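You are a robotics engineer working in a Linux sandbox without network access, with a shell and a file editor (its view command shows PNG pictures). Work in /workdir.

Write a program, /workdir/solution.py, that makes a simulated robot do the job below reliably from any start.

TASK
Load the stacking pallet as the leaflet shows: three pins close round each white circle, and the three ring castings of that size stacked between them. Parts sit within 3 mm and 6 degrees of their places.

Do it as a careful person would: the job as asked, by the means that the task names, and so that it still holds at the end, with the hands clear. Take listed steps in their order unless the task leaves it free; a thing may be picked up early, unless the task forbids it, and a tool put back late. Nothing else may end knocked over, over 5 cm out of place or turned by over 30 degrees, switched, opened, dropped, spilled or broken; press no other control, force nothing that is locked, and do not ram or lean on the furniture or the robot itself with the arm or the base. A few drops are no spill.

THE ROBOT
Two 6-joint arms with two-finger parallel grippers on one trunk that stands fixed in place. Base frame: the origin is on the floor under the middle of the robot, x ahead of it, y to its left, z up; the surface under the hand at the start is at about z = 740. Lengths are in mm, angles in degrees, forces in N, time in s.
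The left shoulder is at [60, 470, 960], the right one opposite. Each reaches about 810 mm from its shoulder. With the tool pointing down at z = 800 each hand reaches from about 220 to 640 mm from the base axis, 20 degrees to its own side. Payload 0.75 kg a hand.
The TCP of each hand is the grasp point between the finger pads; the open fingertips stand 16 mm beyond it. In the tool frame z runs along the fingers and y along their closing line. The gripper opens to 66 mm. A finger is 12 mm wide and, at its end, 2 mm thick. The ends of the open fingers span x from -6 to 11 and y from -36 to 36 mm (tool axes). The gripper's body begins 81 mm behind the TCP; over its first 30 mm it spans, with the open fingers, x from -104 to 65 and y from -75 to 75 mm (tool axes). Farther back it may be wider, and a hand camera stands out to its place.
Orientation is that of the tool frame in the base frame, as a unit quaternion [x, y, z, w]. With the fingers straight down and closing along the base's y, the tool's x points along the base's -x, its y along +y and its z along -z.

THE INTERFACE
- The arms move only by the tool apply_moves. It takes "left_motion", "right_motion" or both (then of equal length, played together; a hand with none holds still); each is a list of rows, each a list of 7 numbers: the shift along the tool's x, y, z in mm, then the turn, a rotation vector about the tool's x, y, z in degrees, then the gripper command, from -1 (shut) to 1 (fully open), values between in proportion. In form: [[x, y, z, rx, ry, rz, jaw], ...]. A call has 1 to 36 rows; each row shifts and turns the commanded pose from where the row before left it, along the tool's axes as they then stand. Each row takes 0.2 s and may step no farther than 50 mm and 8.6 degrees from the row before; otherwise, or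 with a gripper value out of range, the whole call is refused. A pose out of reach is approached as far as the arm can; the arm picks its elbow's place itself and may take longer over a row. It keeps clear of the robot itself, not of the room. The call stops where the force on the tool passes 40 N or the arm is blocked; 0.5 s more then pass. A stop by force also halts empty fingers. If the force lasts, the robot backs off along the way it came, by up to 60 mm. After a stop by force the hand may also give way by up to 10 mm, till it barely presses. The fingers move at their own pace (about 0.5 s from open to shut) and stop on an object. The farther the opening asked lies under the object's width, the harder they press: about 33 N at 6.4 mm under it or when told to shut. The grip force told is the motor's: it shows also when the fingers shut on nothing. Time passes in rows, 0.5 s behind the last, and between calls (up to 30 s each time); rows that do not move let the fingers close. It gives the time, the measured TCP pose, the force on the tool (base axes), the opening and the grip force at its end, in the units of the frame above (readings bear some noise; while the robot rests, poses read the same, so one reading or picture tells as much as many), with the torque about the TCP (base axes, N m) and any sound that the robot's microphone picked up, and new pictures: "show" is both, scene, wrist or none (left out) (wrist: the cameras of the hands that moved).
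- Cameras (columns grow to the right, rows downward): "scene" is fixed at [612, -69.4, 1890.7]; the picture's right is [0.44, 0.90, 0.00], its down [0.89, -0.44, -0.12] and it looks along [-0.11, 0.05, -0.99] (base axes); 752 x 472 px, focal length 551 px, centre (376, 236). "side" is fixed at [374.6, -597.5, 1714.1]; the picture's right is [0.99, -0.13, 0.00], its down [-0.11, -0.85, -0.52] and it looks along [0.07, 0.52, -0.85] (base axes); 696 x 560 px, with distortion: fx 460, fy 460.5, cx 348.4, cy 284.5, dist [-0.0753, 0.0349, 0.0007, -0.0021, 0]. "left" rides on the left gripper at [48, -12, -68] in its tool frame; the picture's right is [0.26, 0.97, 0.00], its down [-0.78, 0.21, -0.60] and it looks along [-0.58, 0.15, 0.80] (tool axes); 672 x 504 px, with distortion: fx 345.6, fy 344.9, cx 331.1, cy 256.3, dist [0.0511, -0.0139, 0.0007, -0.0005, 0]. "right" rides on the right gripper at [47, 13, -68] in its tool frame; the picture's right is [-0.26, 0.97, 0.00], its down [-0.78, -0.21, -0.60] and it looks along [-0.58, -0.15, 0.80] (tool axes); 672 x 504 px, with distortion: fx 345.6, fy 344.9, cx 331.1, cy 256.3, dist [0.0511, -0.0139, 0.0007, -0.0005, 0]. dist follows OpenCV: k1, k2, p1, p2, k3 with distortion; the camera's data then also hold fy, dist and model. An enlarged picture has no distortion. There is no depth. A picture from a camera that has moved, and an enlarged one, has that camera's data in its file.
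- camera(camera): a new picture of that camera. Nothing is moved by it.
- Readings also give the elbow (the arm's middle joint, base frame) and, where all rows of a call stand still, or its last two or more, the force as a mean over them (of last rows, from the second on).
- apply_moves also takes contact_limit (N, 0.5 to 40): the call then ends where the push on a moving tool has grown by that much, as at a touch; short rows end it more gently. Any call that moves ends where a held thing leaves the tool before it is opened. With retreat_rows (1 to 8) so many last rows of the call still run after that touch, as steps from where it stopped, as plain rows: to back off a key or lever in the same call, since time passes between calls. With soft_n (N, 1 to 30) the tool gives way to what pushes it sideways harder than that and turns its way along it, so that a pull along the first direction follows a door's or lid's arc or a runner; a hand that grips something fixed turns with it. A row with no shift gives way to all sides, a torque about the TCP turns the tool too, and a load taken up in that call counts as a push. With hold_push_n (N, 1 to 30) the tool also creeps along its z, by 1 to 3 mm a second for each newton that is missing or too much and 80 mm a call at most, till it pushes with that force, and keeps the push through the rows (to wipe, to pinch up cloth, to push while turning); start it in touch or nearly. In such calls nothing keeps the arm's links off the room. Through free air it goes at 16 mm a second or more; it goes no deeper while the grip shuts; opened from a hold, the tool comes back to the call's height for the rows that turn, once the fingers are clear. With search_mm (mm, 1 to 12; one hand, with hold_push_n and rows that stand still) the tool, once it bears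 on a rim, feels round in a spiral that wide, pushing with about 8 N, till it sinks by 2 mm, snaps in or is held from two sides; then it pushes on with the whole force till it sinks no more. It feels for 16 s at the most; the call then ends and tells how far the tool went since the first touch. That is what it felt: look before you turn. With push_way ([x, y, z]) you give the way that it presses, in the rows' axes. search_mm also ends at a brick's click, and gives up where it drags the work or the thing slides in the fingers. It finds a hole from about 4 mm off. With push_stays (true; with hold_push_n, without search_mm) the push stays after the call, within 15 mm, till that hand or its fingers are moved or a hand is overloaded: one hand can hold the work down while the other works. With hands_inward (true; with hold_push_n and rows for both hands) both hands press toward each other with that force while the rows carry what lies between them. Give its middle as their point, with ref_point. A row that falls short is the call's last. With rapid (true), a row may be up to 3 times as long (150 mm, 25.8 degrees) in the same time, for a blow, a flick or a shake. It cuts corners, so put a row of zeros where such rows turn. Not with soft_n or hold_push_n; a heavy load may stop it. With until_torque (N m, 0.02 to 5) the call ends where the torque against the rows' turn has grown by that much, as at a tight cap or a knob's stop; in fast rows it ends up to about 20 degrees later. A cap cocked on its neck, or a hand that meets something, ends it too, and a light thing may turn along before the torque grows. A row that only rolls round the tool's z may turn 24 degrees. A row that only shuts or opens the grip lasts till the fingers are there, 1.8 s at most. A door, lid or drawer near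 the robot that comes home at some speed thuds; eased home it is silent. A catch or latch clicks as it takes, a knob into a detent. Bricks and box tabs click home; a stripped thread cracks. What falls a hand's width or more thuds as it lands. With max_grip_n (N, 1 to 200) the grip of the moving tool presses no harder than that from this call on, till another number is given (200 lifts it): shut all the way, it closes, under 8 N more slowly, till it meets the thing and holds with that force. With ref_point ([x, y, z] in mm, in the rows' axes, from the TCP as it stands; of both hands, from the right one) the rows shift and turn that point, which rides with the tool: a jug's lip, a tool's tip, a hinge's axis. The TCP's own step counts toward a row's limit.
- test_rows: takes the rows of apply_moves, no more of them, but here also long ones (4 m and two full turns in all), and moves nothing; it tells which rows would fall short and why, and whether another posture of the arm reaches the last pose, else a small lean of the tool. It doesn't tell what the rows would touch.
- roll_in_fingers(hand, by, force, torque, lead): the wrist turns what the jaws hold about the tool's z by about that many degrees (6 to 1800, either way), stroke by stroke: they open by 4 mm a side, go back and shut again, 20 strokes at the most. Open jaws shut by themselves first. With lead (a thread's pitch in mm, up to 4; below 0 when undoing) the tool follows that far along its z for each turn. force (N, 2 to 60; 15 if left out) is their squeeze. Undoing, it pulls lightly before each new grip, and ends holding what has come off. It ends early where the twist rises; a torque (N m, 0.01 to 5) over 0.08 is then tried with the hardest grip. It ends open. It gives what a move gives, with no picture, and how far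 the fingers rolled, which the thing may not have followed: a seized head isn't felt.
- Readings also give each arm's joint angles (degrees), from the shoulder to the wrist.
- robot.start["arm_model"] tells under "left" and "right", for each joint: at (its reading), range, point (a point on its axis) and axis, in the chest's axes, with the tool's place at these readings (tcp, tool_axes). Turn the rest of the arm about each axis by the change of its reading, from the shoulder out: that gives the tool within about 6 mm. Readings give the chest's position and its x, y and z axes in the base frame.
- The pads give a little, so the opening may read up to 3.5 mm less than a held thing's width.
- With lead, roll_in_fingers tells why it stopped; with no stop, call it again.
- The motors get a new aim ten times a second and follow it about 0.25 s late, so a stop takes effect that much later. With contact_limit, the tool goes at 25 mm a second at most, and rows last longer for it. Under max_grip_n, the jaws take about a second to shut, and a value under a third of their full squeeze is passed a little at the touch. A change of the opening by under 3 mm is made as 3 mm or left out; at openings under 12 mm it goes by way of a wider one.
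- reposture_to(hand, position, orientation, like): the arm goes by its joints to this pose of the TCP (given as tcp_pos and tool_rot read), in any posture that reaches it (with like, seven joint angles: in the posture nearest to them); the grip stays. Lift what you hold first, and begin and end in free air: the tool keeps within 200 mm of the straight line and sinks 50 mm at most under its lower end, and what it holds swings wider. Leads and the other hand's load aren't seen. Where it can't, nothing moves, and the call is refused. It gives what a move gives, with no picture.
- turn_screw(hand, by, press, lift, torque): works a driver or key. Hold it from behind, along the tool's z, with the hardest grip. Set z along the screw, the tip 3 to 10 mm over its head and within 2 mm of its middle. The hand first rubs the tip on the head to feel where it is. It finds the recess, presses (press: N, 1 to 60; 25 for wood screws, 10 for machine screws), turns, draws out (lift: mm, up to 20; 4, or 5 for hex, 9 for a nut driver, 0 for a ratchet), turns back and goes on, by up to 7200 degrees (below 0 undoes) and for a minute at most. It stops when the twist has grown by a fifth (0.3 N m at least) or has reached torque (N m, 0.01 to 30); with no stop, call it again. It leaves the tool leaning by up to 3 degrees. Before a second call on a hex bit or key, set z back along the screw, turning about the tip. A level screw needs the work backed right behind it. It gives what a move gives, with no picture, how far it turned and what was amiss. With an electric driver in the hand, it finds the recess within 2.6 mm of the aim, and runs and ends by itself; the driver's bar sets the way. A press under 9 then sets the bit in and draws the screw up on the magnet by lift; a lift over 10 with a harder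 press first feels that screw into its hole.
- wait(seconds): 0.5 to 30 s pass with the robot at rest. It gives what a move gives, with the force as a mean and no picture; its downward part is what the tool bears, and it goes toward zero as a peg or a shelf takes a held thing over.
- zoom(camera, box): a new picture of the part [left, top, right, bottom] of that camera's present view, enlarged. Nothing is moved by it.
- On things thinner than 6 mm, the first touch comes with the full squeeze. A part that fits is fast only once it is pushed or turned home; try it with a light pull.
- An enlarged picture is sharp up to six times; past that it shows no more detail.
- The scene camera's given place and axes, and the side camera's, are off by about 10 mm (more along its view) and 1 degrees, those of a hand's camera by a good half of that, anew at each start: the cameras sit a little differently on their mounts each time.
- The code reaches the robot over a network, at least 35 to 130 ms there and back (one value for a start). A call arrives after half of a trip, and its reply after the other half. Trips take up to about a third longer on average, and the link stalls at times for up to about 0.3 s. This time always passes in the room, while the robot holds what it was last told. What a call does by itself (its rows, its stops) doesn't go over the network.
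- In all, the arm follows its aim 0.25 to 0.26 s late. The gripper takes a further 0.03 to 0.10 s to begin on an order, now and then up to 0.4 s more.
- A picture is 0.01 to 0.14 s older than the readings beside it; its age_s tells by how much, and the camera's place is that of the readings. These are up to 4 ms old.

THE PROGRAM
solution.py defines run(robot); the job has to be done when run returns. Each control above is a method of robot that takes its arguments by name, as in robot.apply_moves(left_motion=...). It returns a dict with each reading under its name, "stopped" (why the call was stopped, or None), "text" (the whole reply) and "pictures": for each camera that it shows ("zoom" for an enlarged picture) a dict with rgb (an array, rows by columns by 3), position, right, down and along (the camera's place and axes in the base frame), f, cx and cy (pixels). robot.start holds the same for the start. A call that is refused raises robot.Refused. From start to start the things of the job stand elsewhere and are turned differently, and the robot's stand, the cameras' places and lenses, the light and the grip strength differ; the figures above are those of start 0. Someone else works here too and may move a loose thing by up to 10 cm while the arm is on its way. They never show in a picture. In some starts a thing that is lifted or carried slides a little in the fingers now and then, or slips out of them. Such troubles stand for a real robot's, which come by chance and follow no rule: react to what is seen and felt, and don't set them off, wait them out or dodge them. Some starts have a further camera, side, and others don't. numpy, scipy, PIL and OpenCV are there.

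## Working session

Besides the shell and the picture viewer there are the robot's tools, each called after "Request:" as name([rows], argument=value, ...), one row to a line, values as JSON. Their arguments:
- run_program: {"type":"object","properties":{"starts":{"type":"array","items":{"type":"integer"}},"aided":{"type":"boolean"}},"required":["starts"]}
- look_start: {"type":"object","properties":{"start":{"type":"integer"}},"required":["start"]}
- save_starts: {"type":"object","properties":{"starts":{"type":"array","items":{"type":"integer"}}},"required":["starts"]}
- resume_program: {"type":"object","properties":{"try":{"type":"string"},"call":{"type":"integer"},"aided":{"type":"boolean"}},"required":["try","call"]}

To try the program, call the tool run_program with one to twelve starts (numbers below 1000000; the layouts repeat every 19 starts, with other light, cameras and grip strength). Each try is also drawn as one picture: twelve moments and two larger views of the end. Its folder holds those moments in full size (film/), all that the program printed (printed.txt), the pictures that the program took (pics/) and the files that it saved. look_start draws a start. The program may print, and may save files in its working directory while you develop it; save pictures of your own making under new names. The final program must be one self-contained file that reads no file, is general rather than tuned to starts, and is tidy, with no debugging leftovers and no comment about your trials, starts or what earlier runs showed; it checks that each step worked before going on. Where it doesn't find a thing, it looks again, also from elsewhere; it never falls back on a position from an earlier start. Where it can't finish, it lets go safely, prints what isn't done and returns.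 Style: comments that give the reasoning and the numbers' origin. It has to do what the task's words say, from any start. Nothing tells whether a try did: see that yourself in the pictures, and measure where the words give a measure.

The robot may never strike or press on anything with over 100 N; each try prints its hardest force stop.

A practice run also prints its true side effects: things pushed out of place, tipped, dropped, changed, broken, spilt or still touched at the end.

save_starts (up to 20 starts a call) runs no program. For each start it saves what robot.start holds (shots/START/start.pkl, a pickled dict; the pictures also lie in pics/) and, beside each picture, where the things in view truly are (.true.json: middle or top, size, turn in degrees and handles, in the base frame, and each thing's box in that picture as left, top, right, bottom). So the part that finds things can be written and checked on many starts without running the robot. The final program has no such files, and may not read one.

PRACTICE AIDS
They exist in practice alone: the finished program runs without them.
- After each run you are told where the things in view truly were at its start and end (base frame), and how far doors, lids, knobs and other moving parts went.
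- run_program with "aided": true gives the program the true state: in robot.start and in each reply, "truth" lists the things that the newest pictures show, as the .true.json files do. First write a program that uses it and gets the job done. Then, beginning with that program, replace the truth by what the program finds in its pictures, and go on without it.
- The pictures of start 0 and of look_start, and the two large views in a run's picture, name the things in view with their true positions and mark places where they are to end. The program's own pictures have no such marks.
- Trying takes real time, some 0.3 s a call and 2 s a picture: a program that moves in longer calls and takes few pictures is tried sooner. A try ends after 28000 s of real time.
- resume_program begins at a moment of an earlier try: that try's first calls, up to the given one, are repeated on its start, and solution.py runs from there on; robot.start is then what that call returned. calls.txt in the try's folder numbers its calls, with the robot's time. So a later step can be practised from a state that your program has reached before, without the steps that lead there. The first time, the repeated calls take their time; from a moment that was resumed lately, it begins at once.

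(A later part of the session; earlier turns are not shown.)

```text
truly, at the end (base frame, mm): locating pin middle [620.0, 162.0, 784.0], turned -44.0 degrees; locating pin middle [545.0, 118.0, 784.0], turned -22.0 degrees; locating pin middle [551.0, -98.0, 784.0], turned -148.0 degrees; locating pin middle [545.0, 206.0, 784.0], turned -22.0 degrees; locating pin middle [608.0, -65.0, 784.0], turned -44.0 degrees; locating pin middle [551.0, -32.0, 784.0], turned -171.0 degrees; locating pin middle [614.0, 44.0, 784.0], turned -67.0 degrees; locating pin middle [548.0, 6.0, 784.0], turned -169.0 degrees; locating pin middle [548.0, 83.0, 784.0], turned -126.0 degrees; large ring casting middle [569.0, 162.0, 788.0], turned -180.0 degrees; large ring casting middle [569.0, 162.0, 772.0], turned -129.0 degrees; large ring casting middle [570.0, 161.0, 804.0], turned 17.0 degrees; medium ring casting middle [570.0, 44.0, 788.0], turned -46.0 degrees; medium ring casting middle [570.0, 44.0, 772.0], turned -52.0 degrees; medium ring casting middle [572.0, 45.0, 804.0], turned -75.0 degrees; small ring casting middle [569.0, -65.0, 804.0], turned 21.0 degrees
-0.1 -0.2] [ 0.1 -0.8 -0.2]
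  over [ 0.4 -0.1  5.8]
  cones [  0.6  -0.6 -10.7]
  down [-0.5 -0.4 -0.1] 0.0
  let go [ 0.1 -0.7 -0.1]
  pallet True 121 0.82 [ 0.1 -0.1  0. ] [ 0.2 -0.3  0.2]
  placed 48 0.89 [-0.1  0.2] [-0.2 -0.7 -0.3]
plan small ring (2, 1) cost 4.6 left tilt 36 depth 9 free [690.1 301.8 756. ] -> free [405. -25. 756.]
  ring 117 1.0 [-0.1 -0.1] [-4. -0. -0.]
  ring 104 0.95 [ 0. -0.] [ 0.1 -0.  -0. ]
  grip at [1.3 0.4 0.4]
  lifted 14.6 14.6 24.0
  held 35 0.73 [ 0.7 -0.4] [ 3.3 -1.5  0.3] 
  held 30 0.6 [-0.5 -1. ] [-0.1  0.1 -0.3] 
  touch 6 [ 2.2 -1.3  0.5]
plan small ring (2, 1) cost 2.0 right tilt 36 depth 9 free [405. -25. 756.] -> stack [2 1]
  ring 117 0.99 [ 0.2 -0. ] [ 2.6 -2.6 -0.3]
  ring 104 0.96 [-0. -0.] [-0.2 -0.2  0.1]
  grip at [-1.8 -1.5  0.5]
  lifted 59.1 59.1 23.4
  held 101 0.98 [-0.4 -0.3] [ 1.  -0.1 -0.1] 
  held 88 0.85 [0.1 0.1] [-0.  0. -0.] 
  pallet True 114 0.83 [-0.   0.2 -0. ] [1.  0.3 0.7]
  held 96 0.93 [-0.  0.] [-0.1  0.1  0. ] 
  pallet True 90 0.82 [ 0.1 -0.1 -0. ] [ 0.2 -0.4 -0.4]
  over [-0.1 -2.1  4.3]
  cones [ -1.3   1.  -10.4]
  down [1.4 1.7 0.2] 0.0
  centre [ 2.1  1.  -0.1]
  centre [-0.7  0.8 -0.3]
  centre [-1.1  0.3 -0.2]
  centre [-1.   0.1 -0.2]
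  centre [ 0.7 -1.3 -0.1]
  let go [ 1.5 -0.1 -0.1]
  pallet False 109 0.85 [ 0.1 -0.  -0. ] [ 0.2 -0.   0. ]
  placed 60 0.87 [0.3 0.1] [ 1.1 -0.1 -0.3]
plan small ring (2, 2) cost 11.0 left tilt 48 depth 9 free [783.3 487.2 756. ] -> free [405. -25. 756.]
  ring 117 1.0 [0.1 0. ] [-6.7  0.7  0. ]
  ring 110 0.99 [ 0. -0.] [ 0.2 -0.  -0. ]
  grip at [ 2.3 -0.2  5.2]
  lifted 59.4 59.4 24.0
  held 74 0.85 [ 0.  -0.3] [0.8 0.1 0.2] 
  held 87 1.0 [-0.1  0.2] [ 0.1 -0.  -0.2] 
  touch 6 [-0.7 -2.4 -1.1]
  touch 10 [ 0.  -3.5 -1. ]
plan small ring (2, 2) cost 0.7 right tilt 30 depth 9 free [405. -25. 756.] -> stack [2 2]
  ring 115 0.99 [ 0.2 -0.1] [ 0.7 -4.1 -0.3]
  ring 84 0.97 [-0.1  0. ] [-0.2 -0.2  0.1]
  grip at [ 0.9 -1.3  0.4]
  lifted 14.0 14.0 24.0
  held 68 0.91 [ 0.2 -0.4] [ 3.6 -1.3 -0.1] 
  held 62 0.85 [ 0.1 -0.2] [-0.1  0.1 -0.1] 
  pallet False 47 0.7 [0.2 0.3 0.1] [ 1.8 -0.6 -0.3]
  held 54 0.74 [ 0.1 -0.1] [-0. -0.  0.] 
  pallet False 25 0.68 [0. 0. 0.] [0. 0. 0.]
  over [ 0.3 -0.3  5.1]
  cones [ -0.2  -0.  -11.6]
  down [ 0.4  1.3 -0.3] 0.0
  centre [ 1.5  1.9 -0.2]
  centre [-0.1  0.7  0. ]
  let go [-0.4  0.6  0. ]
  pallet False 45 0.78 [-0.  -0.1  0. ] [ 0.3 -0.2 -0.4]
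  placed 65 0.96 [ 0. -0.] [-0.9  0.4 -0.6]
END 18

start 11: the program ran to its end; ended at 1100 s after 518 calls; force stops 0; side effects: none; picture: runs/022_start11/film.png
truly, at the start (base frame, mm): locating pin middle [298.0, -151.0, 781.0], turned -67.0 degrees; locating pin middle [316.0, -192.0, 781.0], turned -67.0 degrees; locating pin middle [333.0, -232.0, 781.0], turned -67.0 degrees; locating pin middle [339.0, -134.0, 781.0], turned -67.0 degrees; locating pin middle [356.0, -174.0, 781.0], turned -67.0 degrees; locating pin middle [374.0, -215.0, 781.0], turned -67.0 degrees; locating pin middle [379.0, -117.0, 781.0], turned -67.0 degrees; locating pin middle [397.0, -157.0, 781.0], turned -67.0 degrees; locating pin middle [414.0, -197.0, 781.0], turned -67.0 degrees; large ring casting middle [381.0, 191.0, 748.0], turned -97.0 degrees; large ring casting middle [583.0, 422.0, 748.0], turned -44.0 degrees; large ring casting middle [459.0, -334.0, 748.0], turned 19.0 degrees; medium ring casting middle [388.0, 355.0, 748.0], turned -80.0 degrees; medium ring casting middle [527.0, 272.0, 748.0], turned -68.0 degrees; medium ring casting middle [693.0, -387.0, 748.0], turned -23.0 degrees; small ring casting middle [735.0, 369.0, 748.0], turned -130.0 degrees
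truly, at the end (base frame, mm): locating pin middle [570.0, 112.0, 784.0], turned -94.0 degrees; locating pin middle [498.0, 33.0, 784.0], turned -14.0 degrees; locating pin middle [501.0, -81.0, 784.0], turned 6.0 degrees; locating pin middle [495.0, 156.0, 784.0], turned -110.0 degrees; locating pin middle [498.0, -44.0, 784.0], turned -8.0 degrees; locating pin middle [501.0, -148.0, 784.0], turned -65.0 degrees; locating pin middle [495.0, 69.0, 784.0], turned -32.0 degrees; locating pin middle [559.0, -115.0, 784.0], turned -18.0 degrees; locating pin middle [566.0, -6.0, 784.0], turned -123.0 degrees; large ring casting middle [520.0, 112.0, 788.0], turned -36.0 degrees; large ring casting middle [520.0, 112.0, 772.0], turned -107.0 degrees; large ring casting middle [520.0, 111.0, 804.0], turned 105.0 degrees; medium ring casting middle [521.0, -6.0, 804.0], turned -39.0 degrees; medium ring casting middle [519.0, -6.0, 788.0], turned -50.0 degrees; medium ring casting middle [520.0, -6.0, 772.0], turned 13.0 degrees; small ring casting middle [520.0, -114.0, 788.0], turned 173.0 degrees
 -1.6 -9.9]
  down [ 0.4 -1.5  4.5] 2.5
  centre [ 0.3 -1.5  4.1]
  centre [ 0.1 -1.2  3.5]
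  centre [-0.7  0.1  2.9]
  let go [-0.3 -0.7  2.9]
  pallet True 83 0.62 [-0.  -0.   0.1] [ 0.  -0.1  0.2]
  placed 77 0.87 [ 0.3 -0.4] [-0.4 -1.5 -0.8]
plan small ring (2, 1) cost 3.9 left tilt 36 depth 9 free [733.  367.8 756. ] -> free [330. -50. 756.]
  ring 116 1.0 [ 0.1 -0.1] [-0.3  0.4 -0. ]
  ring 84 0.98 [-0.  0.] [ 0.  -0.1  0. ]
  grip at [2.6 0.  0.4]
  lifted 14.4 14.4 33.0
  held 65 0.82 [-0.4 -1.1] [6.6 1.6 0.1] SLID
  held 69 0.87 [-0.2 -0.4] [ 0.2 -0.2 -0.1] 
  touch 6 [ 1.7 -1.9 -1. ]
plan small ring (2, 1) cost 0.4 right tilt 12 depth 10 free [330. -50. 756.] -> stack [2 1]
  ring 105 0.92 [-0.2 -0.4] [ 2.3 -0.1 -0.2]
  ring 90 0.95 [-0.  -0.1] [0.  0.1 0. ]
  grip at [-0.3  0.1  0.2]
  lifted 12.6 12.6 33.1
  held 74 0.95 [0.1 0.1] [1.5 0.5 0.2] 
  held 58 0.75 [ 0.3 -0.1] [ 0.  -0.1 -0.2] 
  pallet True 70 0.55 [ 0.  -0.   0.1] [ 0.5 -0.3  1.8]
  held 57 0.73 [-0.3 -0.1] [-0.   0.1  0.1] 
  pallet True 61 0.56 [-0.  -0.2  0. ] [ 0.7 -0.2 -0.4]
  over [ 0.8 -0.1  6.1]
  cones [ 2.  -0.3 -8.5]
  down [ 2.5 -0.6 -0.6] 0.0
  centre [ 1.3  0.1 -1.8]
  centre [ 1.   0.2 -1.8]
  centre [ 0.8  0.  -1.7]
  let go [ 0.2  0.8 -1.7]
  pallet False 58 0.5 [0. 0. 0.] [0. 0. 0.]
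  placed 74 0.8 [0.2 0.3] [ 0.2  0.5 -1.6]
plan small ring (2, 2) cost 5.1 left tilt 36 depth 9 free [722.  267.9 756. ] -> free [330. -50. 756.]
  ring 117 1.0 [ 0.1 -0.1] [-0.5  0.8 -0.1]
  ring 86 0.91 [-0. -0.] [-0.  -0.1 -0. ]
  grip at [1.5 0.1 2.8]
  lifted 13.7 13.7 32.6
  held 69 0.87 [-0.7 -1. ] [6.1 1.3 0.6] SLID
  held 74 0.91 [-0.1 -0.2] [-0.  -0.1 -0. ] 
  touch 6 [ 0.5 -3.4 -0.1]
plan small ring (2, 2) cost 0.1 right tilt 12 depth 10 free [330. -50. 756.] -> stack [2 2]
  ring 103 0.92 [ 0.1 -0.1] [ 0.4 -2.5 -0.2]
  ring 88 0.93 [ 0. -0.] [ 0.1 -0.   0. ]
  grip at [-0.5  0.7 -0. ]
  lifted 12.6 12.6 33.0
  held 74 0.96 [0.3 0.1] [ 1.   0.4 -0.1] 
  held 60 0.77 [ 0.  -0.2] [ 0.1 -0.1 -0.2] 
  pallet True 78 0.63 [ 0.1 -0.1 -0.1] [-0.4 -0.3  1.6]
  held 50 0.65 [-0.1 -0.1] [ 0.1 -0.1 -0. ] 
  pallet True 61 0.59 [ 0.2 -0.1 -0. ] [-0.   0.3 -0.4]
  over [ 1.2 -0.7  6.5]
  cones [ 1.  -0.3 -7.6]
  down [ 2.3 -0.2  0.1] 0.0
  centre [-0.7  0.6 -1.6]
  centre [-1.3 -1.  -1.2]
  centre [-1.2 -1.8 -1.6]
  centre [-0.9 -1.3 -1.6]
  centre [ 0.9  0.3 -1.9]
  let go [-0.   0.9 -1.9]
  pallet False 56 0.5 [0. 0. 0.] [0. 0. 0.]
  placed 82 0.89 [-0.1  0.1] [-0.2  0.5 -1.7]
END 18

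start 12: the program ran to its end; ended at 402 s after 101 calls; force stops 2, the hardest at 40 N; side effects: none; picture: runs/022_start12/film.png
truly, at the start (base frame, mm): locating pin middle [322.0, -189.0, 781.0], turned -52.0 degrees; locating pin middle [349.0, -224.0, 781.0], turned -52.0 degrees; locating pin middle [376.0, -259.0, 781.0], turned -52.0 degrees; locating pin middle [356.0, -162.0, 781.0], turned -52.0 degrees; locating pin middle [383.0, -197.0, 781.0], turned -52.0 degrees; locating pin middle [410.0, -232.0, 781.0], turned -52.0 degrees; locating pin middle [391.0, -135.0, 781.0], turned -52.0 degrees; locating pin middle [418.0, -170.0, 781.0], turned -52.0 degrees; locating pin middle [445.0, -205.0, 781.0], turned -52.0 degrees; large ring casting middle [379.0, 192.0, 748.0], turned -81.0 degrees; large ring casting middle [579.0, 420.0, 748.0], turned 11.0 degrees; large ring casting middle [373.0, -394.0, 748.0], turned -8.0 degrees; medium ring casting middle [330.0, 325.0, 748.0], turned -116.0 degrees; medium ring casting middle [592.0, 244.0, 748.0], turned -165.0 degrees; medium ring casting middle [607.0, -391.0, 748.0], turned -38.0 degrees; small ring casting middle [762.0, 381.0, 748.0], turned -85.0 degrees
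truly, at the end (base frame, mm): locating pin middle [322.0, -189.0, 781.0], turned -52.0 degrees; locating pin middle [349.0, -224.0, 781.0], turned -52.0 degrees; locating pin middle [376.0, -259.0, 781.0], turned -52.0 degrees; locating pin middle [356.0, -162.0, 781.0], turned -52.0 degrees; locating pin middle [383.0, -197.0, 781.0], turned -52.0 degrees; locating pin middle [410.0, -232.0, 781.0], turned -52.0 degrees; locating pin middle [391.0, -135.0, 781.0], turned -52.0 degrees; locating pin middle [418.0, -170.0, 781.0], turned -52.0 degrees; locating pin middle [445.0, -205.0, 781.0], turned -52.0 degrees; large ring casting middle [379.0, 192.0, 748.0], turned -81.0 degrees; large ring casting middle [579.0, 420.0, 748.0], turned 11.0 degrees; large ring casting middle [373.0, -394.0, 748.0], turned -8.0 degrees; medium ring casting middle [330.0, 325.0, 748.0], turned -116.0 degrees; medium ring casting middle [592.0, 244.0, 748.0], turned -165.0 degrees; medium ring casting middle [607.0, -391.0, 748.0], turned -38.0 degrees; small ring casting middle [762.0, 381.0, 748.0], turned -85.0 degrees

  block 37 0.88 [1.1] [0.8 1. ]
CUT left stopped in row 10 (left hand): the force on the tool passed its limit at 40 N (the readings are from after the stop); the commanded pose is now the measured one [] 33.0 [ 380.7 -137.4  924.3]
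Setback: the left arm was stopped on its way
  survey 0.78 [(0, 570.0, 428.0), (0, 384.0, -392.0), (0, 376.0, 194.0), (1, 619.0, -382.0), (1, 587.0, 252.0), (1, 323.0, 326.0), (2, 754.0, 393.0), (2, 693.0, 249.0), (2, 628.0, -237.0)]
plan pin 0 cost 2.7 left tilt 48 depth 26 block 8 -> pallet 0
  block 44 0.96 [0.8] [1.1 1.7]
  block 3 0.43   pin 9 0.21 [ 0.1 -0.1] [ 0.5  0.8 -0.1]
Setback: the pin is not where it was
  survey 0.79 [(0, 570.0, 428.0), (0, 376.0, 194.0), (1, 619.0, -382.0), (1, 587.0, 252.0), (1, 323.0, 326.0), (2, 754.0, 394.0), (2, 628.0, -237.0), (2, 693.0, 249.0), (0, 384.0, -392.0)]
  camera side 745 0.9
  lying [403.9 -98.9 747. ] 26 0.4
  pallet True 379 0.95 [-0.4 -0.5 -1.1] [-2.5  3.3  0.9]
  block 37 0.97 [0.3] [0.9 1.8]
  standing? 43 0.93 [ 397.5 -135.8  811.8]
  lying [ 407.3 -130.1  769. ] 37 0.51
  pallet True 663 0.9 [0.1 0.1 0.1] [ 1.9 -0.6  0.4]
  block 30 0.88   block 30 0.86   pin 63 0.9 [-0.2 -0. ] [ 0.1  0.3 -2.3]
GUESS block 8 -> ('block', array(8))
plan pin 0 cost 2.0 left tilt 39 depth 26 block 8 -> pallet 0
  block 13 0.76   block 10 0.31 Setback: the block is not where it was
  survey 0.78 [(0, 570.0, 428.0), (0, 384.0, -392.0), (0, 376.0, 194.0), (1, 619.0, -383.0), (1, 587.0, 252.0), (1, 323.0, 327.0), (2, 754.0, 393.0), (2, 628.0, -237.0), (2, 693.0, 248.0)]
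plan pin 0 cost 1.7 left tilt 42 depth 26 block 8 -> pallet 0
  block 23 0.77   block 21 0.75 Setback: the block is not where it was
Stopped: no pin came to its place
Not done: a pin is missing at circle 1
Not done: a pin is missing at circle 1
Not done: a pin is missing at circle 1
Not done: a pin is missing at circle 2
Not done: a pin is missing at circle 2
Not done: a pin is missing at circle 2
Not done: a pin is missing at circle 3
Not done: a pin is missing at circle 3
Not done: a pin is missing at circle 3
Not done: a large ring is missing at circle 1
Not done: a large ring is missing at circle 1
Not done: a large ring is missing at circle 1
Not done: a medium ring is missing at circle 2
Not done: a medium ring is missing at circle 2
Not done: a medium ring is missing at circle 2
Not done: a small ring is missing at circle 3
Not done: a small ring is missing at circle 3
Not done: a small ring is missing at circle 3
END 0

start 13: the program ran to its end; ended at 1194 s after 536 calls; force stops 0; side effects: none; picture: runs/022_start13/film.png
truly, at the start (base frame, mm): locating pin middle [337.0, -141.0, 781.0], turned -100.0 degrees; locating pin middle [329.0, -185.0, 781.0], turned -100.0 degrees; locating pin middle [321.0, -228.0, 781.0], turned -100.0 degrees; locating pin middle [380.0, -149.0, 781.0], turned -100.0 degrees; locating pin middle [372.0, -193.0, 781.0], turned -100.0 degrees; locating pin middle [364.0, -236.0, 781.0], turned -100.0 degrees; locating pin middle [423.0, -157.0, 781.0], turned -100.0 degrees; locating pin middle [415.0, -201.0, 781.0], turned -100.0 degrees; locating pin middle [407.0, -244.0, 781.0], turned -100.0 degrees; large ring casting middle [359.0, 229.0, 748.0], turned -73.0 degrees; large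 ring casting middle [578.0, 399.0, 748.0], turned -47.0 degrees; large ring casting middle [389.0, -411.0, 748.0], turned -26.0 degrees; medium ring casting middle [407.0, 367.0, 748.0], turned -59.0 degrees; medium ring casting middle [553.0, 216.0, 748.0], turned -80.0 degrees; medium ring casting middle [571.0, -414.0, 748.0], turned 8.0 degrees; small ring casting middle [742.0, 373.0, 748.0], turned -76.0 degrees
truly, at the end (base frame, mm): locating pin middle [570.0, 112.0, 784.0], turned -18.0 degrees; locating pin middle [495.0, 69.0, 784.0], turned -19.0 degrees; locating pin middle [501.0, -148.0, 784.0], turned -76.0 degrees; locating pin middle [495.0, 156.0, 784.0], turned -108.0 degrees; locating pin middle [558.0, -115.0, 784.0], turned -156.0 degrees; locating pin middle [501.0, -82.0, 784.0], turned -30.0 degrees; locating pin middle [565.0, -6.0, 784.0], turned -34.0 degrees; locating pin middle [498.0, 32.0, 784.0], turned -114.0 degrees; locating pin middle [498.0, -45.0, 784.0], turned -24.0 degrees; large ring casting middle [520.0, 111.0, 788.0], turned -164.0 degrees; large ring casting middle [520.0, 112.0, 772.0], turned -125.0 degrees; large ring casting middle [521.0, 112.0, 804.0], turned 123.0 degrees; medium ring casting middle [519.0, -7.0, 804.0], turned -162.0 degrees; medium ring casting middle [520.0, -7.0, 788.0], turned -71.0 degrees; medium ring casting middle [519.0, -7.0, 772.0], turned 114.0 degrees; small ring casting middle [520.0, -116.0, 788.0], turned -68.0 degrees
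.1  0.1  0.1] 
  pallet True 131 0.83 [-0.1  0.1 -0. ] [-0.5 -0.6 -0.4]
  over [-0.5  0.6  5.3]
  cones [  1.8  -0.6 -10.6]
  down [1.7 1.  4.3] 2.9
  centre [-0.2 -1.1  3.7]
  centre [-0.1 -0.9  3.8]
  let go [ 0.8 -0.5  3.8]
  pallet True 120 0.75 [-0.1 -0.   0. ] [0.3 0.1 0.2]
  placed 71 0.79 [ 0.5 -0.6] [ 1.2 -0.7 -0.7]
plan small ring (2, 1) cost 4.1 left tilt 36 depth 9 free [744.9 369.6 756. ] -> free [330. -50. 756.]
  ring 118 1.0 [ 0.  -0.1] [ 0.   1.7 -0.1]
  ring 107 0.95 [-0.  0.] [-0.1  0.1  0. ]
  grip at [-0.4  0.6  0.2]
  lifted 14.6 13.8 20.7
  held 63 0.83 [-0.1 -6.3] [ 3.6 -1.1 -0.8] 
  held 63 0.83 [ 0.4 -0.2] [-0.  -0.   0.1] 
  touch 6 [ 0.2 -2.2 -0.3]
plan small ring (2, 1) cost 0.2 right tilt 6 depth 10 free [330. -50. 756.] -> stack [2 1]
  ring 110 1.0 [ 0.3 -0.5] [-0.   0.1 -0.4]
  ring 89 0.96 [ 0. -0.] [-0.   0.   0.1]
  grip at [-1.3 -0.1 -0.4]
  lifted 12.7 12.7 20.7
  held 75 0.97 [-0.1  0.2] [0.4 0.5 0. ] 
  held 63 0.82 [-0.2 -0.1] [ 0.  -0.  -0.1] 
  pallet True 93 0.79 [ 0.1 -0.1  0. ] [-0.1 -0.4  1.2]
  held 59 0.77 [-0.  0.] [-0.   0.1  0.1] 
  pallet False 59 0.6 [ 0.1 -0.  -0. ] [ 0.7  0.2 -0.3]
  over [-0.8 -0.1  5.6]
  cones [ 0.4 -3.  -7.1]
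  down [ 1.  -2.2  1.4] 0.0
  centre [ 0.3 -1.6 -0.1]
  centre [ 0.  -1.2 -0.1]
  centre [-0.5 -0.3 -0.2]
  let go [ 0.2 -0.6 -0.2]
  pallet False 81 0.75 [ 0.  -0.1 -0. ] [-0.   0.2  0.1]
  placed 74 0.81 [ 0.6 -0. ] [ 0.2 -0.8 -0.5]
plan small ring (2, 2) cost 4.4 left tilt 36 depth 9 free [688.4 175.7 756. ] -> free [380.   0. 756.]
  ring 118 1.0 [-0.1 -0.1] [-0.1  1.4 -0.1]
  ring 90 0.98 [0. 0.] [-0.   0.2  0. ]
  grip at [ 0.6 -0.1  0.8]
  lifted 15.1 14.3 20.7
  held 61 0.82 [ 0.3 -4.1] [ 3.5  1.3 -0.2] 
  held 58 0.79 [-0.  -0.1] [-0.1 -0.   0.1] 
  touch 6 [ 3.2 -2.9  0.7]
plan small ring (2, 2) cost 0.0 right tilt 12 depth 10 free [380.   0. 756.] -> stack [2 2]
  ring 107 0.96 [ 0.3 -0.2] [ 3.4 -1.  -0.3]
  ring 91 0.95 [ 0. -0.] [-0.  -0.1  0. ]
  grip at [0.2 0.5 0.2]
  lifted 12.7 12.7 21.0
  held 80 0.98 [-0.4  0. ] [ 2.  -0.5  0.2] 
  held 65 0.8 [0.4 0.2] [ 0.   0.  -0.1] 
  pallet False 56 0.78 [ 0.  -0.1  0. ] [-0.1  0.6  1. ]
  held 62 0.77 [-0.2 -0. ] [ 0.   0.  -0.1] 
  pallet False 38 0.75 [ 0. -0.  0.] [ 0.6 -0.2 -0.2]
  over [-0.5 -0.2  5.4]
  cones [ 1.9 -0.3 -7.7]
  down [ 0.9 -0.3 -0.3] 0.0
  centre [ 0.7 -0.4 -0.3]
  let go [ 0.8  0.1 -0.3]
  pallet False 42 0.78 [ 0. -0. -0.] [-0.   0.1 -0.1]
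  placed 75 0.84 [-0.4  0.3] [ 1.1 -0.4 -0.1]
END 18

start 15: the program ran to its end; ended at 1127 s after 529 calls; force stops 0; side effects: none; picture: runs/022_start15/film.png
truly, at the start (base frame, mm): locating pin middle [351.0, -232.0, 781.0], turned -83.0 degrees; locating pin middle [356.0, -276.0, 781.0], turned -83.0 degrees; locating pin middle [361.0, -320.0, 781.0], turned -83.0 degrees; locating pin middle [394.0, -227.0, 781.0], turned -83.0 degrees; locating pin middle [400.0, -271.0, 781.0], turned -83.0 degrees; locating pin middle [405.0, -315.0, 781.0], turned -83.0 degrees; locating pin middle [438.0, -222.0, 781.0], turned -83.0 degrees; locating pin middle [443.0, -266.0, 781.0], turned -83.0 degrees; locating pin middle [449.0, -309.0, 781.0], turned -83.0 degrees; large ring casting middle [379.0, 215.0, 748.0], turned 148.0 degrees; large ring casting middle [579.0, 394.0, 748.0], turned -55.0 degrees; large ring casting middle [450.0, -420.0, 748.0], turned 1.0 degrees; medium ring casting middle [429.0, 406.0, 748.0], turned 100.0 degrees; medium ring casting middle [566.0, 229.0, 748.0], turned -39.0 degrees; medium ring casting middle [585.0, -407.0, 748.0], turned 4.0 degrees; small ring casting middle [686.0, 382.0, 748.0], turned -93.0 degrees
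truly, at the end (base frame, mm): locating pin middle [570.0, 112.0, 784.0], turned 12.0 degrees; locating pin middle [497.0, -45.0, 784.0], turned -4.0 degrees; locating pin middle [501.0, -81.0, 784.0], turned 3.0 degrees; locating pin middle [495.0, 156.0, 784.0], turned 53.0 degrees; locating pin middle [558.0, -115.0, 784.0], turned -21.0 degrees; locating pin middle [501.0, -148.0, 784.0], turned -32.0 degrees; locating pin middle [495.0, 69.0, 784.0], turned -22.0 degrees; locating pin middle [498.0, 33.0, 784.0], turned -118.0 degrees; locating pin middle [564.0, -6.0, 784.0], turned -128.0 degrees; large ring casting middle [520.0, 112.0, 788.0], turned 65.0 degrees; large ring casting middle [520.0, 112.0, 772.0], turned -113.0 degrees; large ring casting middle [520.0, 113.0, 804.0], turned 77.0 degrees; medium ring casting middle [519.0, -5.0, 804.0], turned -19.0 degrees; medium ring casting middle [518.0, -7.0, 788.0], turned -33.0 degrees; medium ring casting middle [521.0, -7.0, 772.0], turned 112.0 degrees; small ring casting middle [519.0, -116.0, 788.0], turned -66.0 degrees
.1  0.2] 
  pallet False 52 0.8 [0.  0.  0.1] [ 0.3  0.2 -0.1]
  over [-0.3 -0.7  5. ]
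  cones [ 0.8 -0.3 -9.6]
  down [ 0.7 -0.2  4.1] 2.2
  let go [0.7 0.1 4.1]
  pallet True 70 0.67 [-0.  -0.1 -0. ] [0.4 0.1 0.1]
  placed 60 0.85 [ 0.8 -0.7] [ 0.2 -1.4  0.2]
plan small ring (2, 1) cost 2.6 left tilt 27 depth 9 free [681.1 391.4 756. ] -> free [380.   0. 756.]
  ring 117 1.0 [-0.1 -0.1] [ 2.1 -1.7 -0.1]
  ring 98 0.91 [ 0. -0.] [-0.1 -0.  -0. ]
  grip at [ 1.2 -1.   0.5]
  lifted 13.5 13.5 30.8
  held 61 0.84 [ 1.  -0.7] [ 3.5 -1.1  0.5] 
  held 53 0.73 [ 0.  -0.1] [ 0.   0.  -0.1] 
  touch 6 [ 1.2 -2.6 -0.3]
plan small ring (2, 1) cost 0.4 right tilt 12 depth 10 free [380.   0. 756.] -> stack [2 1]
  ring 106 0.94 [ 0.4 -0.5] [ 2.  -1.9 -0.5]
  ring 91 0.96 [0. 0.] [ 0.1 -0.   0. ]
  grip at [-0.1 -0.3  1.3]
  lifted 12.7 12.7 31.2
  held 68 0.86 [-0.6  0. ] [3.4 0.5 1.1] 
  held 64 0.81 [ 0.4 -0.1] [ 0.2 -0.2 -0.4] 
  pallet True 92 0.67 [ 0.1 -0.3  0. ] [-0.1 -0.8  1.6]
  held 57 0.72 [-0.3 -0.1] [-0.   0.1  0.1] 
  pallet True 84 0.65 [ 0.2 -0.2 -0.1] [ 1.   0.5 -0.5]
  over [-0.6  0.7  4.3]
  cones [  0.6  -0.  -12. ]
  down [ 1.6 -1.1 -0.7] 0.0
  centre [ 1.6 -1.  -0.7]
  centre [ 1.2 -0.7 -0.7]
  centre [-0.1  0.1 -0.9]
  let go [-0.1 -0.1 -0.9]
  pallet True 97 0.64 [ 0.1 -0.1  0. ] [-0.   0.1  0. ]
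  placed 81 0.89 [ 0.3 -0.2] [-1.3 -1.5 -1.1]
plan small ring (2, 2) cost 2.6 left tilt 33 depth 9 free [691.4 291.8 756. ] -> free [380.   0. 756.]
  ring 117 1.0 [-0.1 -0.1] [ 1.7 -2.  -0.1]
  ring 106 0.96 [0. 0.] [-0.1 -0.   0. ]
  grip at [0.9 1.6 0.2]
  lifted 14.2 13.5 31.5
  held 64 0.85 [-0.5 -4.1] [ 4.1 -0.8 -1.1] SLID
  held 55 0.72 [ 0.2 -0.2] [-0.  -0.   0.2] 
  touch 6 [ 1.5 -1.2 -0.3]
plan small ring (2, 2) cost 0.1 right tilt 18 depth 9 free [380.   0. 756.] -> stack [2 2]
  ring 97 0.84 [ 0.4 -0.1] [ 1.4 -1.  -0.5]
  ring 91 0.97 [ 0.  -0.1] [-0.1  0.1  0.1]
  grip at [-1.1  0.   0.7]
  lifted 12.9 12.9 31.1
  held 69 0.87 [ 0.1 -0.3] [ 1.5 -0.9  0.8] 
  held 62 0.77 [0.3 0.1] [ 0.   0.  -0.1] 
  pallet False 51 0.75 [-0.1 -0.2  0.2] [-0.4  0.8  0.8]
  held 60 0.74 [ 0.1 -0.2] [-0.1 -0.   0.1] 
  pallet False 38 0.7 [ 0.1 -0.  -0. ] [ 0.2 -0.1 -0.4]
  over [-0.3 -1.   3.4]
  cones [ 0.7 -0.8 -8.9]
  down [ 1.1 -0.8 -0.3] 0.0
  centre [ 1.3 -0.3 -0.4]
  centre [ 1.1 -0.3 -0.4]
  centre [-0.  -0.2 -0.5]
  let go [ 0.1 -0.1 -0.5]
  pallet False 39 0.72 [ 0.1 -0.  -0. ] [ 0.1 -0.1 -0.3]
  placed 84 0.9 [-0.2  0.1] [ 0.  -0.5 -0.4]
END 18

start 16: the program ran to its end; ended at 1161 s after 556 calls; force stops 0; side effects: none; picture: runs/022_start16/film.png
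truly, at the start (base frame, mm): locating pin middle [396.0, -203.0, 781.0], turned -94.0 degrees; locating pin middle [393.0, -247.0, 781.0], turned -94.0 degrees; locating pin middle [390.0, -291.0, 781.0], turned -94.0 degrees; locating pin middle [440.0, -207.0, 781.0], turned -94.0 degrees; locating pin middle [437.0, -250.0, 781.0], turned -94.0 degrees; locating pin middle [434.0, -294.0, 781.0], turned -94.0 degrees; locating pin middle [484.0, -210.0, 781.0], turned -94.0 degrees; locating pin middle [481.0, -254.0, 781.0], turned -94.0 degrees; locating pin middle [478.0, -298.0, 781.0], turned -94.0 degrees; large ring casting middle [371.0, 196.0, 748.0], turned -86.0 degrees; large ring casting middle [587.0, 384.0, 748.0], turned -26.0 degrees; large ring casting middle [433.0, -440.0, 748.0], turned -28.0 degrees; medium ring casting middle [431.0, 420.0, 748.0], turned -114.0 degrees; medium ring casting middle [467.0, 301.0, 748.0], turned -82.0 degrees; medium ring casting middle [611.0, -434.0, 748.0], turned -46.0 degrees; small ring casting middle [701.0, 423.0, 748.0], turned -84.0 degrees
truly, at the end (base frame, mm): locating pin middle [572.0, 112.0, 784.0], turned 33.0 degrees; locating pin middle [498.0, -45.0, 784.0], turned -14.0 degrees; locating pin middle [501.0, -82.0, 784.0], turned -9.0 degrees; locating pin middle [495.0, 156.0, 784.0], turned -21.0 degrees; locating pin middle [558.0, -115.0, 784.0], turned -36.0 degrees; locating pin middle [501.0, -148.0, 784.0], turned -87.0 degrees; locating pin middle [495.0, 68.0, 784.0], turned -37.0 degrees; locating pin middle [498.0, 33.0, 784.0], turned -127.0 degrees; locating pin middle [565.0, -6.0, 784.0], turned -134.0 degrees; large ring casting middle [520.0, 113.0, 788.0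], turned 1.0 degrees; large ring casting middle [520.0, 112.0, 772.0], turned -84.0 degrees; large ring casting middle [521.0, 112.0, 804.0], turned 59.0 degrees; medium ring casting middle [522.0, -6.0, 804.0], turned -82.0 degrees; medium ring casting middle [518.0, -7.0, 788.0], turned -179.0 degrees; medium ring casting middle [521.0, -6.0, 772.0], turned 57.0 degrees; small ring casting middle [520.0, -115.0, 804.0], turned 97.0 degrees
False 104 0.82 [ 0.1 -0.1 -0. ] [-0.5  0.2  0.6]
  held 66 0.85 [-0.   0.1] [-0.  -0.   0.1] 
  pallet True 83 0.73 [-0.   0.1 -0. ] [ 0.1 -0.4 -0.2]
  over [-0.9  0.6  4.9]
  cones [  0.6   0.2 -10.4]
  down [ 0.8 -0.1  3.7] 2.3
  let go [0.7 0.5 3.7]
  pallet True 69 0.67 [-0.1 -0.   0. ] [0.  0.3 0.2]
  placed 65 0.77 [ 0.5 -0.5] [ 0.4  0.  -0.9]
plan small ring (2, 1) cost 2.7 left tilt 27 depth 9 free [656.5 237.8 756. ] -> free [330. -50. 756.]
  ring 117 1.0 [ 0.  -0.1] [-1.6 -0.2 -0.1]
  ring 82 0.99 [-0.   0.1] [-0.  0.  0.]
  grip at [-0.6  0.2  0. ]
  lifted 13.6 13.6 25.1
  held 74 0.97 [-0.  -0.3] [ 1.   1.1 -0.2] 
  held 71 0.93 [-0.  -0.1] [-0. -0. -0.] 
  touch 6 [ 0.8 -2.9 -0.4]
plan small ring (2, 1) cost 0.4 right tilt 12 depth 10 free [330. -50. 756.] -> stack [2 1]
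  ring 114 1.0 [ 0.  -0.2] [ 1.9 -0.8 -0.2]
  ring 96 0.99 [ 0. -0.] [0.1 0.  0. ]
  grip at [-1.4  0.5  0.2]
  lifted 12.7 12.7 25.4
  held 75 0.97 [0.1 0.1] [1.1 0.6 0.2] 
  held 68 0.88 [0.1 0. ] [ 0.  -0.1 -0.1] 
  pallet True 108 0.78 [ 0.1 -0.1 -0. ] [ 0.  -0.5  1.7]
  held 55 0.71 [-0.1 -0.1] [-0.   0.1  0.1] 
  pallet True 74 0.6 [-0.1 -0.2  0. ] [ 0.5 -0.1 -0.2]
  over [ 0.3 -0.7  6.9]
  cones [  0.6   1.5 -10.3]
  down [ 0.8  1.8 -0.8] 0.0
  centre [ 1.   1.7 -0.9]
  centre [-0.3 -0.7 -1.2]
  let go [ 0.5 -0.5 -1.2]
  pallet True 98 0.62 [ 0.1 -0.2 -0. ] [ 0.1  0.2 -0.2]
  placed 82 0.85 [0.4 0.3] [ 0.1 -1.1 -0.7]
plan small ring (2, 2) cost 2.4 left tilt 30 depth 9 free [700.8 419.2 756. ] -> free [330. -50. 756.]
  ring 116 1.0 [ 0.  -0.1] [-1.9 -0.6 -0. ]
  ring 81 0.98 [-0.  0.] [0. 0. 0.]
  grip at [-1.4  0.3  0.5]
  lifted 13.9 13.9 24.7
  held 70 0.92 [ 0.  -0.5] [0.8 1.2 0.1] 
  held 72 0.95 [-0.1 -0.2] [ 0.  -0.1 -0.1] 
  touch 6 [ 0.2 -1.5 -0.5]
plan small ring (2, 2) cost 0.1 right tilt 12 depth 10 free [330. -50. 756.] -> stack [2 2]
  ring 102 0.9 [ 0.4 -0.2] [ 1.3  0.1 -0.3]
  ring 90 0.94 [ 0.1 -0. ] [-0. -0. -0.]
  grip at [-1.4 -0.3  0.1]
  lifted 12.7 12.7 25.5
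  held 75 0.97 [0. 0.] [ 0.9 -0.4  0.1] 
  held 58 0.76 [0.1 0.2] [-0. -0.  0.] 
  pallet False 55 0.8 [-0.1 -0.1  0.2] [ 0.3  0.5 -0.2]
  held 49 0.64 [ 0.1 -0. ] [-0.  -0.   0.1] 
  pallet False 36 0.73 [-0.  -0.  -0.1] [ 0.2 -0.2 -0.2]
  over [0.3 0.9 8. ]
  cones [ 1.1  0.8 -8.8]
  down [1.3 1.2 0.3] 0.0
  centre [1.2 1.2 0.3]
  centre [-0.1  0.7  0.2]
  let go [-0.3  0.6  0.2]
  pallet False 47 0.78 [-0.  -0.1 -0. ] [-0.1  0.1 -0.3]
  placed 71 0.77 [-0.2  0.3] [-0.8  0.2  0.6]
END 18

start 18: the program ran to its end; ended at 1274 s after 605 calls; force stops 0; side effects: none; picture: runs/022_start18/film.png
truly, at the start (base frame, mm): locating pin middle [423.0, -233.0, 781.0], turned -75.0 degrees; locating pin middle [435.0, -276.0, 781.0], turned -75.0 degrees; locating pin middle [446.0, -318.0, 781.0], turned -75.0 degrees; locating pin middle [466.0, -222.0, 781.0], turned -75.0 degrees; locating pin middle [477.0, -264.0, 781.0], turned -75.0 degrees; locating pin middle [489.0, -307.0, 781.0], turned -75.0 degrees; locating pin middle [508.0, -210.0, 781.0], turned -75.0 degrees; locating pin middle [520.0, -253.0, 781.0], turned -75.0 degrees; locating pin middle [531.0, -295.0, 781.0], turned -75.0 degrees; large ring casting middle [399.0, 196.0, 748.0], turned 58.0 degrees; large ring casting middle [574.0, 417.0, 748.0], turned -66.0 degrees; large ring casting middle [427.0, -437.0, 748.0], turned -25.0 degrees; medium ring casting middle [451.0, 379.0, 748.0], turned 23.0 degrees; medium ring casting middle [533.0, 227.0, 748.0], turned -30.0 degrees; medium ring casting middle [593.0, -453.0, 748.0], turned 83.0 degrees; small ring casting middle [698.0, 397.0, 748.0], turned -111.0 degrees
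truly, at the end (base frame, mm): locating pin middle [558.0, -115.0, 784.0], turned -25.0 degrees; locating pin middle [564.0, -6.0, 784.0], turned -109.0 degrees; locating pin middle [570.0, 112.0, 784.0], turned -100.0 degrees; locating pin middle [501.0, -149.0, 784.0], turned -80.0 degrees; locating pin middle [498.0, 33.0, 784.0], turned -105.0 degrees; locating pin middle [495.0, 156.0, 784.0], turned -50.0 degrees; locating pin middle [501.0, -81.0, 784.0], turned -33.0 degrees; locating pin middle [498.0, -44.0, 784.0], turned -103.0 degrees; locating pin middle [495.0, 68.0, 784.0], turned -96.0 degrees; large ring casting middle [519.0, 112.0, 788.0], turned -14.0 degrees; large ring casting middle [520.0, 114.0, 772.0], turned -125.0 degrees; large ring casting middle [520.0, 114.0, 804.0], turned 105.0 degrees; medium ring casting middle [521.0, -5.0, 804.0], turned -84.0 degrees; medium ring casting middle [520.0, -4.0, 788.0], turned -126.0 degrees; medium ring casting middle [521.0, -6.0, 772.0], turned 83.0 degrees; small ring casting middle [519.0, -117.0, 788.0], turned -138.0 degrees
 -0.1 -11. ]
  down [1.1 0.3 4.6] 2.0
  centre [-1.   0.7  2.9]
  centre [-0.7  0.4  2. ]
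  let go [-0.7 -0.5  2. ]
  pallet True 85 0.57 [ 0.  -0.1  0. ] [ 0.1 -0.   0.2]
  placed 67 0.79 [ 0.4 -0.3] [-0.9 -0.6 -1. ]
plan small ring (2, 1) cost 2.8 left tilt 30 depth 9 free [700.  404.7 756. ] -> free [380.   0. 756.]
  ring 115 0.98 [-0.  -0.1] [-0.8 -1.1 -0.1]
  ring 89 0.95 [ 0. -0.] [0.  0.1 0. ]
  grip at [ 1.2 -0.5  0.1]
  lifted 13.9 13.5 20.3
  held 59 0.83 [ 0.2 -2.5] [ 4.4 -0.9 -0. ] SLID
  held 57 0.8 [ 0.2 -0.3] [ 0.  0. -0.] 
  touch 6 [ 1.5 -1.4 -0.2]
plan small ring (2, 1) cost 0.5 right tilt 12 depth 10 free [380.   0. 756.] -> stack [2 1]
  ring 106 0.96 [ 0.2 -0.2] [ 0.6  0.2 -0.3]
  ring 72 0.94 [-0.1  0. ] [-0.   0.1  0.1]
  grip at [ 0.1  0.3 -0.1]
  lifted 12.8 12.8 20.9
  held 63 0.93 [ 0.1 -0.4] [ 1.5 -0.6 -0. ] 
  held 54 0.81 [0.1 0.3] [-0.  0. -0.] 
  pallet False 50 0.83 [0.  0.1 0.1] [ 0.6 -0.2 -0.3]
  held 49 0.72 [ 0.2 -0. ] [-0.  -0.1  0.1] 
  pallet False 34 0.77 [ 0. -0. -0.] [ 0.3 -0.3 -0.3]
  over [0.6 0.7 6.3]
  cones [-0.3  1.3 -9. ]
  down [0.  2.7 0.3] 0.0
  centre [0.2 2.6 0.1]
  centre [1.  2.1 0.2]
  centre [0.6 1.8 0.2]
  centre [0.2 1.6 0.5]
  centre [0.2 1.6 0.5]
  let go [-0.4  1.5  0.5]
  pallet False 50 0.7 [ 0.1 -0.  -0.1] [0.2 0.1 0.7]
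  placed 57 0.79 [0.5 0.2] [-1.2 -1.3 -1.4]
plan small ring (2, 2) cost 5.2 left tilt 42 depth 9 free [693.5 201.4 756. ] -> free [330. -50. 756.]
  ring 114 0.97 [-0.1 -0.1] [-0.7 -1.  -0.2]
  ring 88 0.91 [-0. -0.] [-0. -0.  0.]
  grip at [-1.6  3.5  0.4]
  lifted 59.5 59.5 21.0
  held 88 0.97 [ 0.  -0.1] [ 1.5  0.1 -0.2] 
  held 69 0.73 [ 0.1 -0.1] [-0.1 -0.1 -0. ] 
  touch 6 [ 1.4 -4.2  0.3]
plan small ring (2, 2) cost 0.1 right tilt 12 depth 10 free [330. -50. 756.] -> stack [2 2]
  ring 99 0.88 [0.1 0.1] [ 0.1 -3.4 -0.1]
  ring 69 0.97 [-0.1  0.1] [0.  0.1 0. ]
  grip at [-0.4  1.   0.3]
  lifted 12.8 12.8 20.9
  held 62 0.93 [ 0.  -0.5] [ 0.8 -0.6  0.2] 
  held 51 0.76 [0.1 0.2] [-0.1  0.   0. ] 
  pallet False 51 0.81 [-0. -0.  0.] [ 0.1 -0.  -0.1]
  held 46 0.69 [0.1 0. ] [-0.  -0.   0.1] 
  pallet False 33 0.73 [-0. -0. -0.] [ 0.5 -0.3 -0.2]
  over [-2.1 -0.3  1.8]
  cones [ 0.9  1.9 -5. ]
  down [0.9 2.7 2. ] 0.0
  centre [ 0.5  2.4 -0. ]
  centre [0.4 2.3 0. ]
  centre [0.3 2.3 0.1]
  centre [0.1 2.  0.4]
  centre [-1.   1.2  0.3]
  let go [-1.4  0.7  0.3]
  pallet False 46 0.75 [ 0. -0.  0.] [ 0.1 -0.1 -0.1]
  placed 57 0.83 [-0.1  0.4] [-1.  -1.5  0.4]
END 18

start 2: the program ran to its end; ended at 1201 s after 541 calls; force stops 0; side effects: none; picture: runs/022_start2/film.png
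truly, at the start (base frame, mm): locating pin middle [347.0, -207.0, 781.0], turned -94.0 degrees; locating pin middle [344.0, -251.0, 781.0], turned -94.0 degrees; locating pin middle [341.0, -295.0, 781.0], turned -94.0 degrees; locating pin middle [391.0, -210.0, 781.0], turned -94.0 degrees; locating pin middle [388.0, -254.0, 781.0], turned -94.0 degrees; locating pin middle [385.0, -298.0, 781.0], turned -94.0 degrees; locating pin middle [435.0, -213.0, 781.0], turned -94.0 degrees; locating pin middle [432.0, -257.0, 781.0], turned -94.0 degrees; locating pin middle [429.0, -301.0, 781.0], turned -94.0 degrees; large ring casting middle [350.0, 234.0, 748.0], turned -67.0 degrees; large ring casting middle [589.0, 408.0, 748.0], turned 7.0 degrees; large ring casting middle [356.0, -442.0, 748.0], turned -62.0 degrees; medium ring casting middle [352.0, 382.0, 748.0], turned -80.0 degrees; medium ring casting middle [489.0, 239.0, 748.0], turned -52.0 degrees; medium ring casting middle [617.0, -410.0, 748.0], turned 1.0 degrees; small ring casting middle [704.0, 394.0, 748.0], turned -64.0 degrees
truly, at the end (base frame, mm): locating pin middle [495.0, 69.0, 784.0], turned -13.0 degrees; locating pin middle [558.0, -115.0, 784.0], turned -146.0 degrees; locating pin middle [501.0, -82.0, 784.0], turned -15.0 degrees; locating pin middle [571.0, 112.0, 784.0], turned 2.0 degrees; locating pin middle [498.0, -45.0, 784.0], turned -8.0 degrees; locating pin middle [501.0, -148.0, 784.0], turned -21.0 degrees; locating pin middle [495.0, 156.0, 784.0], turned 48.0 degrees; locating pin middle [498.0, 32.0, 784.0], turned -122.0 degrees; locating pin middle [565.0, -6.0, 784.0], turned -124.0 degrees; large ring casting middle [520.0, 111.0, 788.0], turned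 -164.0 degrees; large ring casting middle [520.0, 112.0, 772.0], turned -65.0 degrees; large ring casting middle [521.0, 113.0, 804.0], turned 178.0 degrees; medium ring casting middle [520.0, -5.0, 804.0], turned 174.0 degrees; medium ring casting middle [520.0, -7.0, 788.0], turned -36.0 degrees; medium ring casting middle [519.0, -6.0, 772.0], turned 90.0 degrees; small ring casting middle [518.0, -115.0, 788.0], turned -157.0 degrees
 0.8 [-0.3 -0.3] [ 0. -0. -0.] 
  pallet False 73 0.78 [-0.1 -0.1 -0. ] [ 0.4 -0.3 -0.3]
  over [-0.5 -0.4  6.6]
  cones [ -1.6  -0.3 -11.6]
  down [ 0.   0.2 -0.5] 0.0
  let go [-0.2  0.  -0.5]
  pallet True 77 0.65 [ 0.1 -0.1 -0.1] [0.6 0.1 0.1]
  placed 76 0.89 [ 0.4 -0.4] [-0.8 -1.2 -0.7]
plan small ring (2, 1) cost 2.6 left tilt 33 depth 9 free [715.3 382.9 756. ] -> free [330. -50. 756.]
  ring 117 1.0 [ 0.  -0.1] [-1.9 -0.4 -0.1]
  ring 95 1.0 [-0.  0.] [-0.   0.1 -0. ]
  grip at [ 0.6 -0.3  0.2]
  lifted 13.9 13.9 33.3
  held 62 0.82 [ 0.  -4.1] [ 4.5  1.2 -0.3] SLID
  held 73 0.96 [-0.7 -0.4] [-0.   0.1  0.2] 
  touch 6 [ 0.3 -2.5 -0.7]
plan small ring (2, 1) cost 0.2 right tilt 6 depth 10 free [330. -50. 756.] -> stack [2 1]
  ring 108 1.0 [ 0.2 -0.4] [ 0.8 -3.5 -0.3]
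  ring 93 1.0 [ 0. -0.] [-0.   0.1  0. ]
  grip at [1.5 0.5 0.3]
  lifted 12.6 12.6 32.4
  held 73 0.99 [-0.6  0.1] [2.7 0.5 0.3] 
  held 61 0.82 [-0.   0.1] [ 0.  -0.1 -0.2] 
  pallet True 82 0.68 [ 0.1 -0.1  0.1] [-0.4 -0.2  1.3]
  held 57 0.77 [ 0.1 -0.2] [-0.   0.   0.1] 
  pallet False 53 0.57 [ 0.1 -0.1  0.1] [ 0.4  0.4 -0.2]
  over [ 0.4 -0.3  7.3]
  cones [ -1.    1.7 -13.4]
  down [ 1.5  0.1 -0.9] 0.0
  centre [ 1.5  0.  -0.9]
  centre [ 1.2  0.  -0.6]
  centre [ 1.1 -0.1 -0.6]
  centre [ 0.6  0.2 -0.5]
  let go [-0.1  0.6 -0.5]
  pallet False 64 0.6 [ 0.1 -0.1 -0.1] [-0.   0.1  0.3]
  placed 76 0.88 [0.7 0. ] [-1.8 -0.7 -0.8]
plan small ring (2, 2) cost 3.4 left tilt 36 depth 9 free [731.4 287.9 756. ] -> free [380.   0. 756.]
  ring 118 1.0 [ 0.  -0.1] [-1.8 -0.8 -0.1]
  ring 85 0.96 [-0.  0.] [-0.1  0.2  0. ]
  grip at [ 0.6 -1.1  0.3]
  lifted 14.6 14.6 33.0
  held 60 0.81 [-0.2 -0.8] [4.  1.7 0.2] SLID
  held 57 0.75 [-0.2 -6.9] [ 0.7 -0.5 -0.3] 
  touch 6 [ 2.9 -1.4  0.2]
plan small ring (2, 2) cost 0.1 right tilt 12 depth 10 free [380.   0. 756.] -> stack [2 2]
  ring 113 0.99 [ 0.4 -0.4] [ 3.3 -0.3 -0.4]
  ring 96 0.99 [ 0. -0.] [-0.1  0.   0. ]
  grip at [-1.9  0.3  0.2]
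  lifted 12.2 12.2 32.3
  held 70 0.93 [-0.2  0.3] [-0.7  0.4  0.4] 
  held 59 0.79 [-0.1 -0.1] [ 0.1 -0.1 -0.2] 
  pallet True 92 0.79 [ 0.  -0.1 -0.1] [-0.6 -0.1  1.4]
  held 53 0.71 [ 0.  -0.1] [-0. -0.  0.] 
  pallet True 74 0.69 [ 0.1 -0.  -0.1] [ 0.4  0.3 -0.2]
  over [0.6 0.5 5.7]
  cones [ 1.4 -0.7 -8.2]
  down [ 2.  -1.1 -0.2] 0.0
  centre [ 0.3 -0.5 -0.6]
  let go [ 0.6  0.1 -0.6]
  pallet True 71 0.61 [ 0.1 -0.2  0. ] [ 0.4  0.4 -0.2]
  placed 82 0.89 [-0.1  0.2] [ 0.1 -0.4 -0.5]
END 18
```

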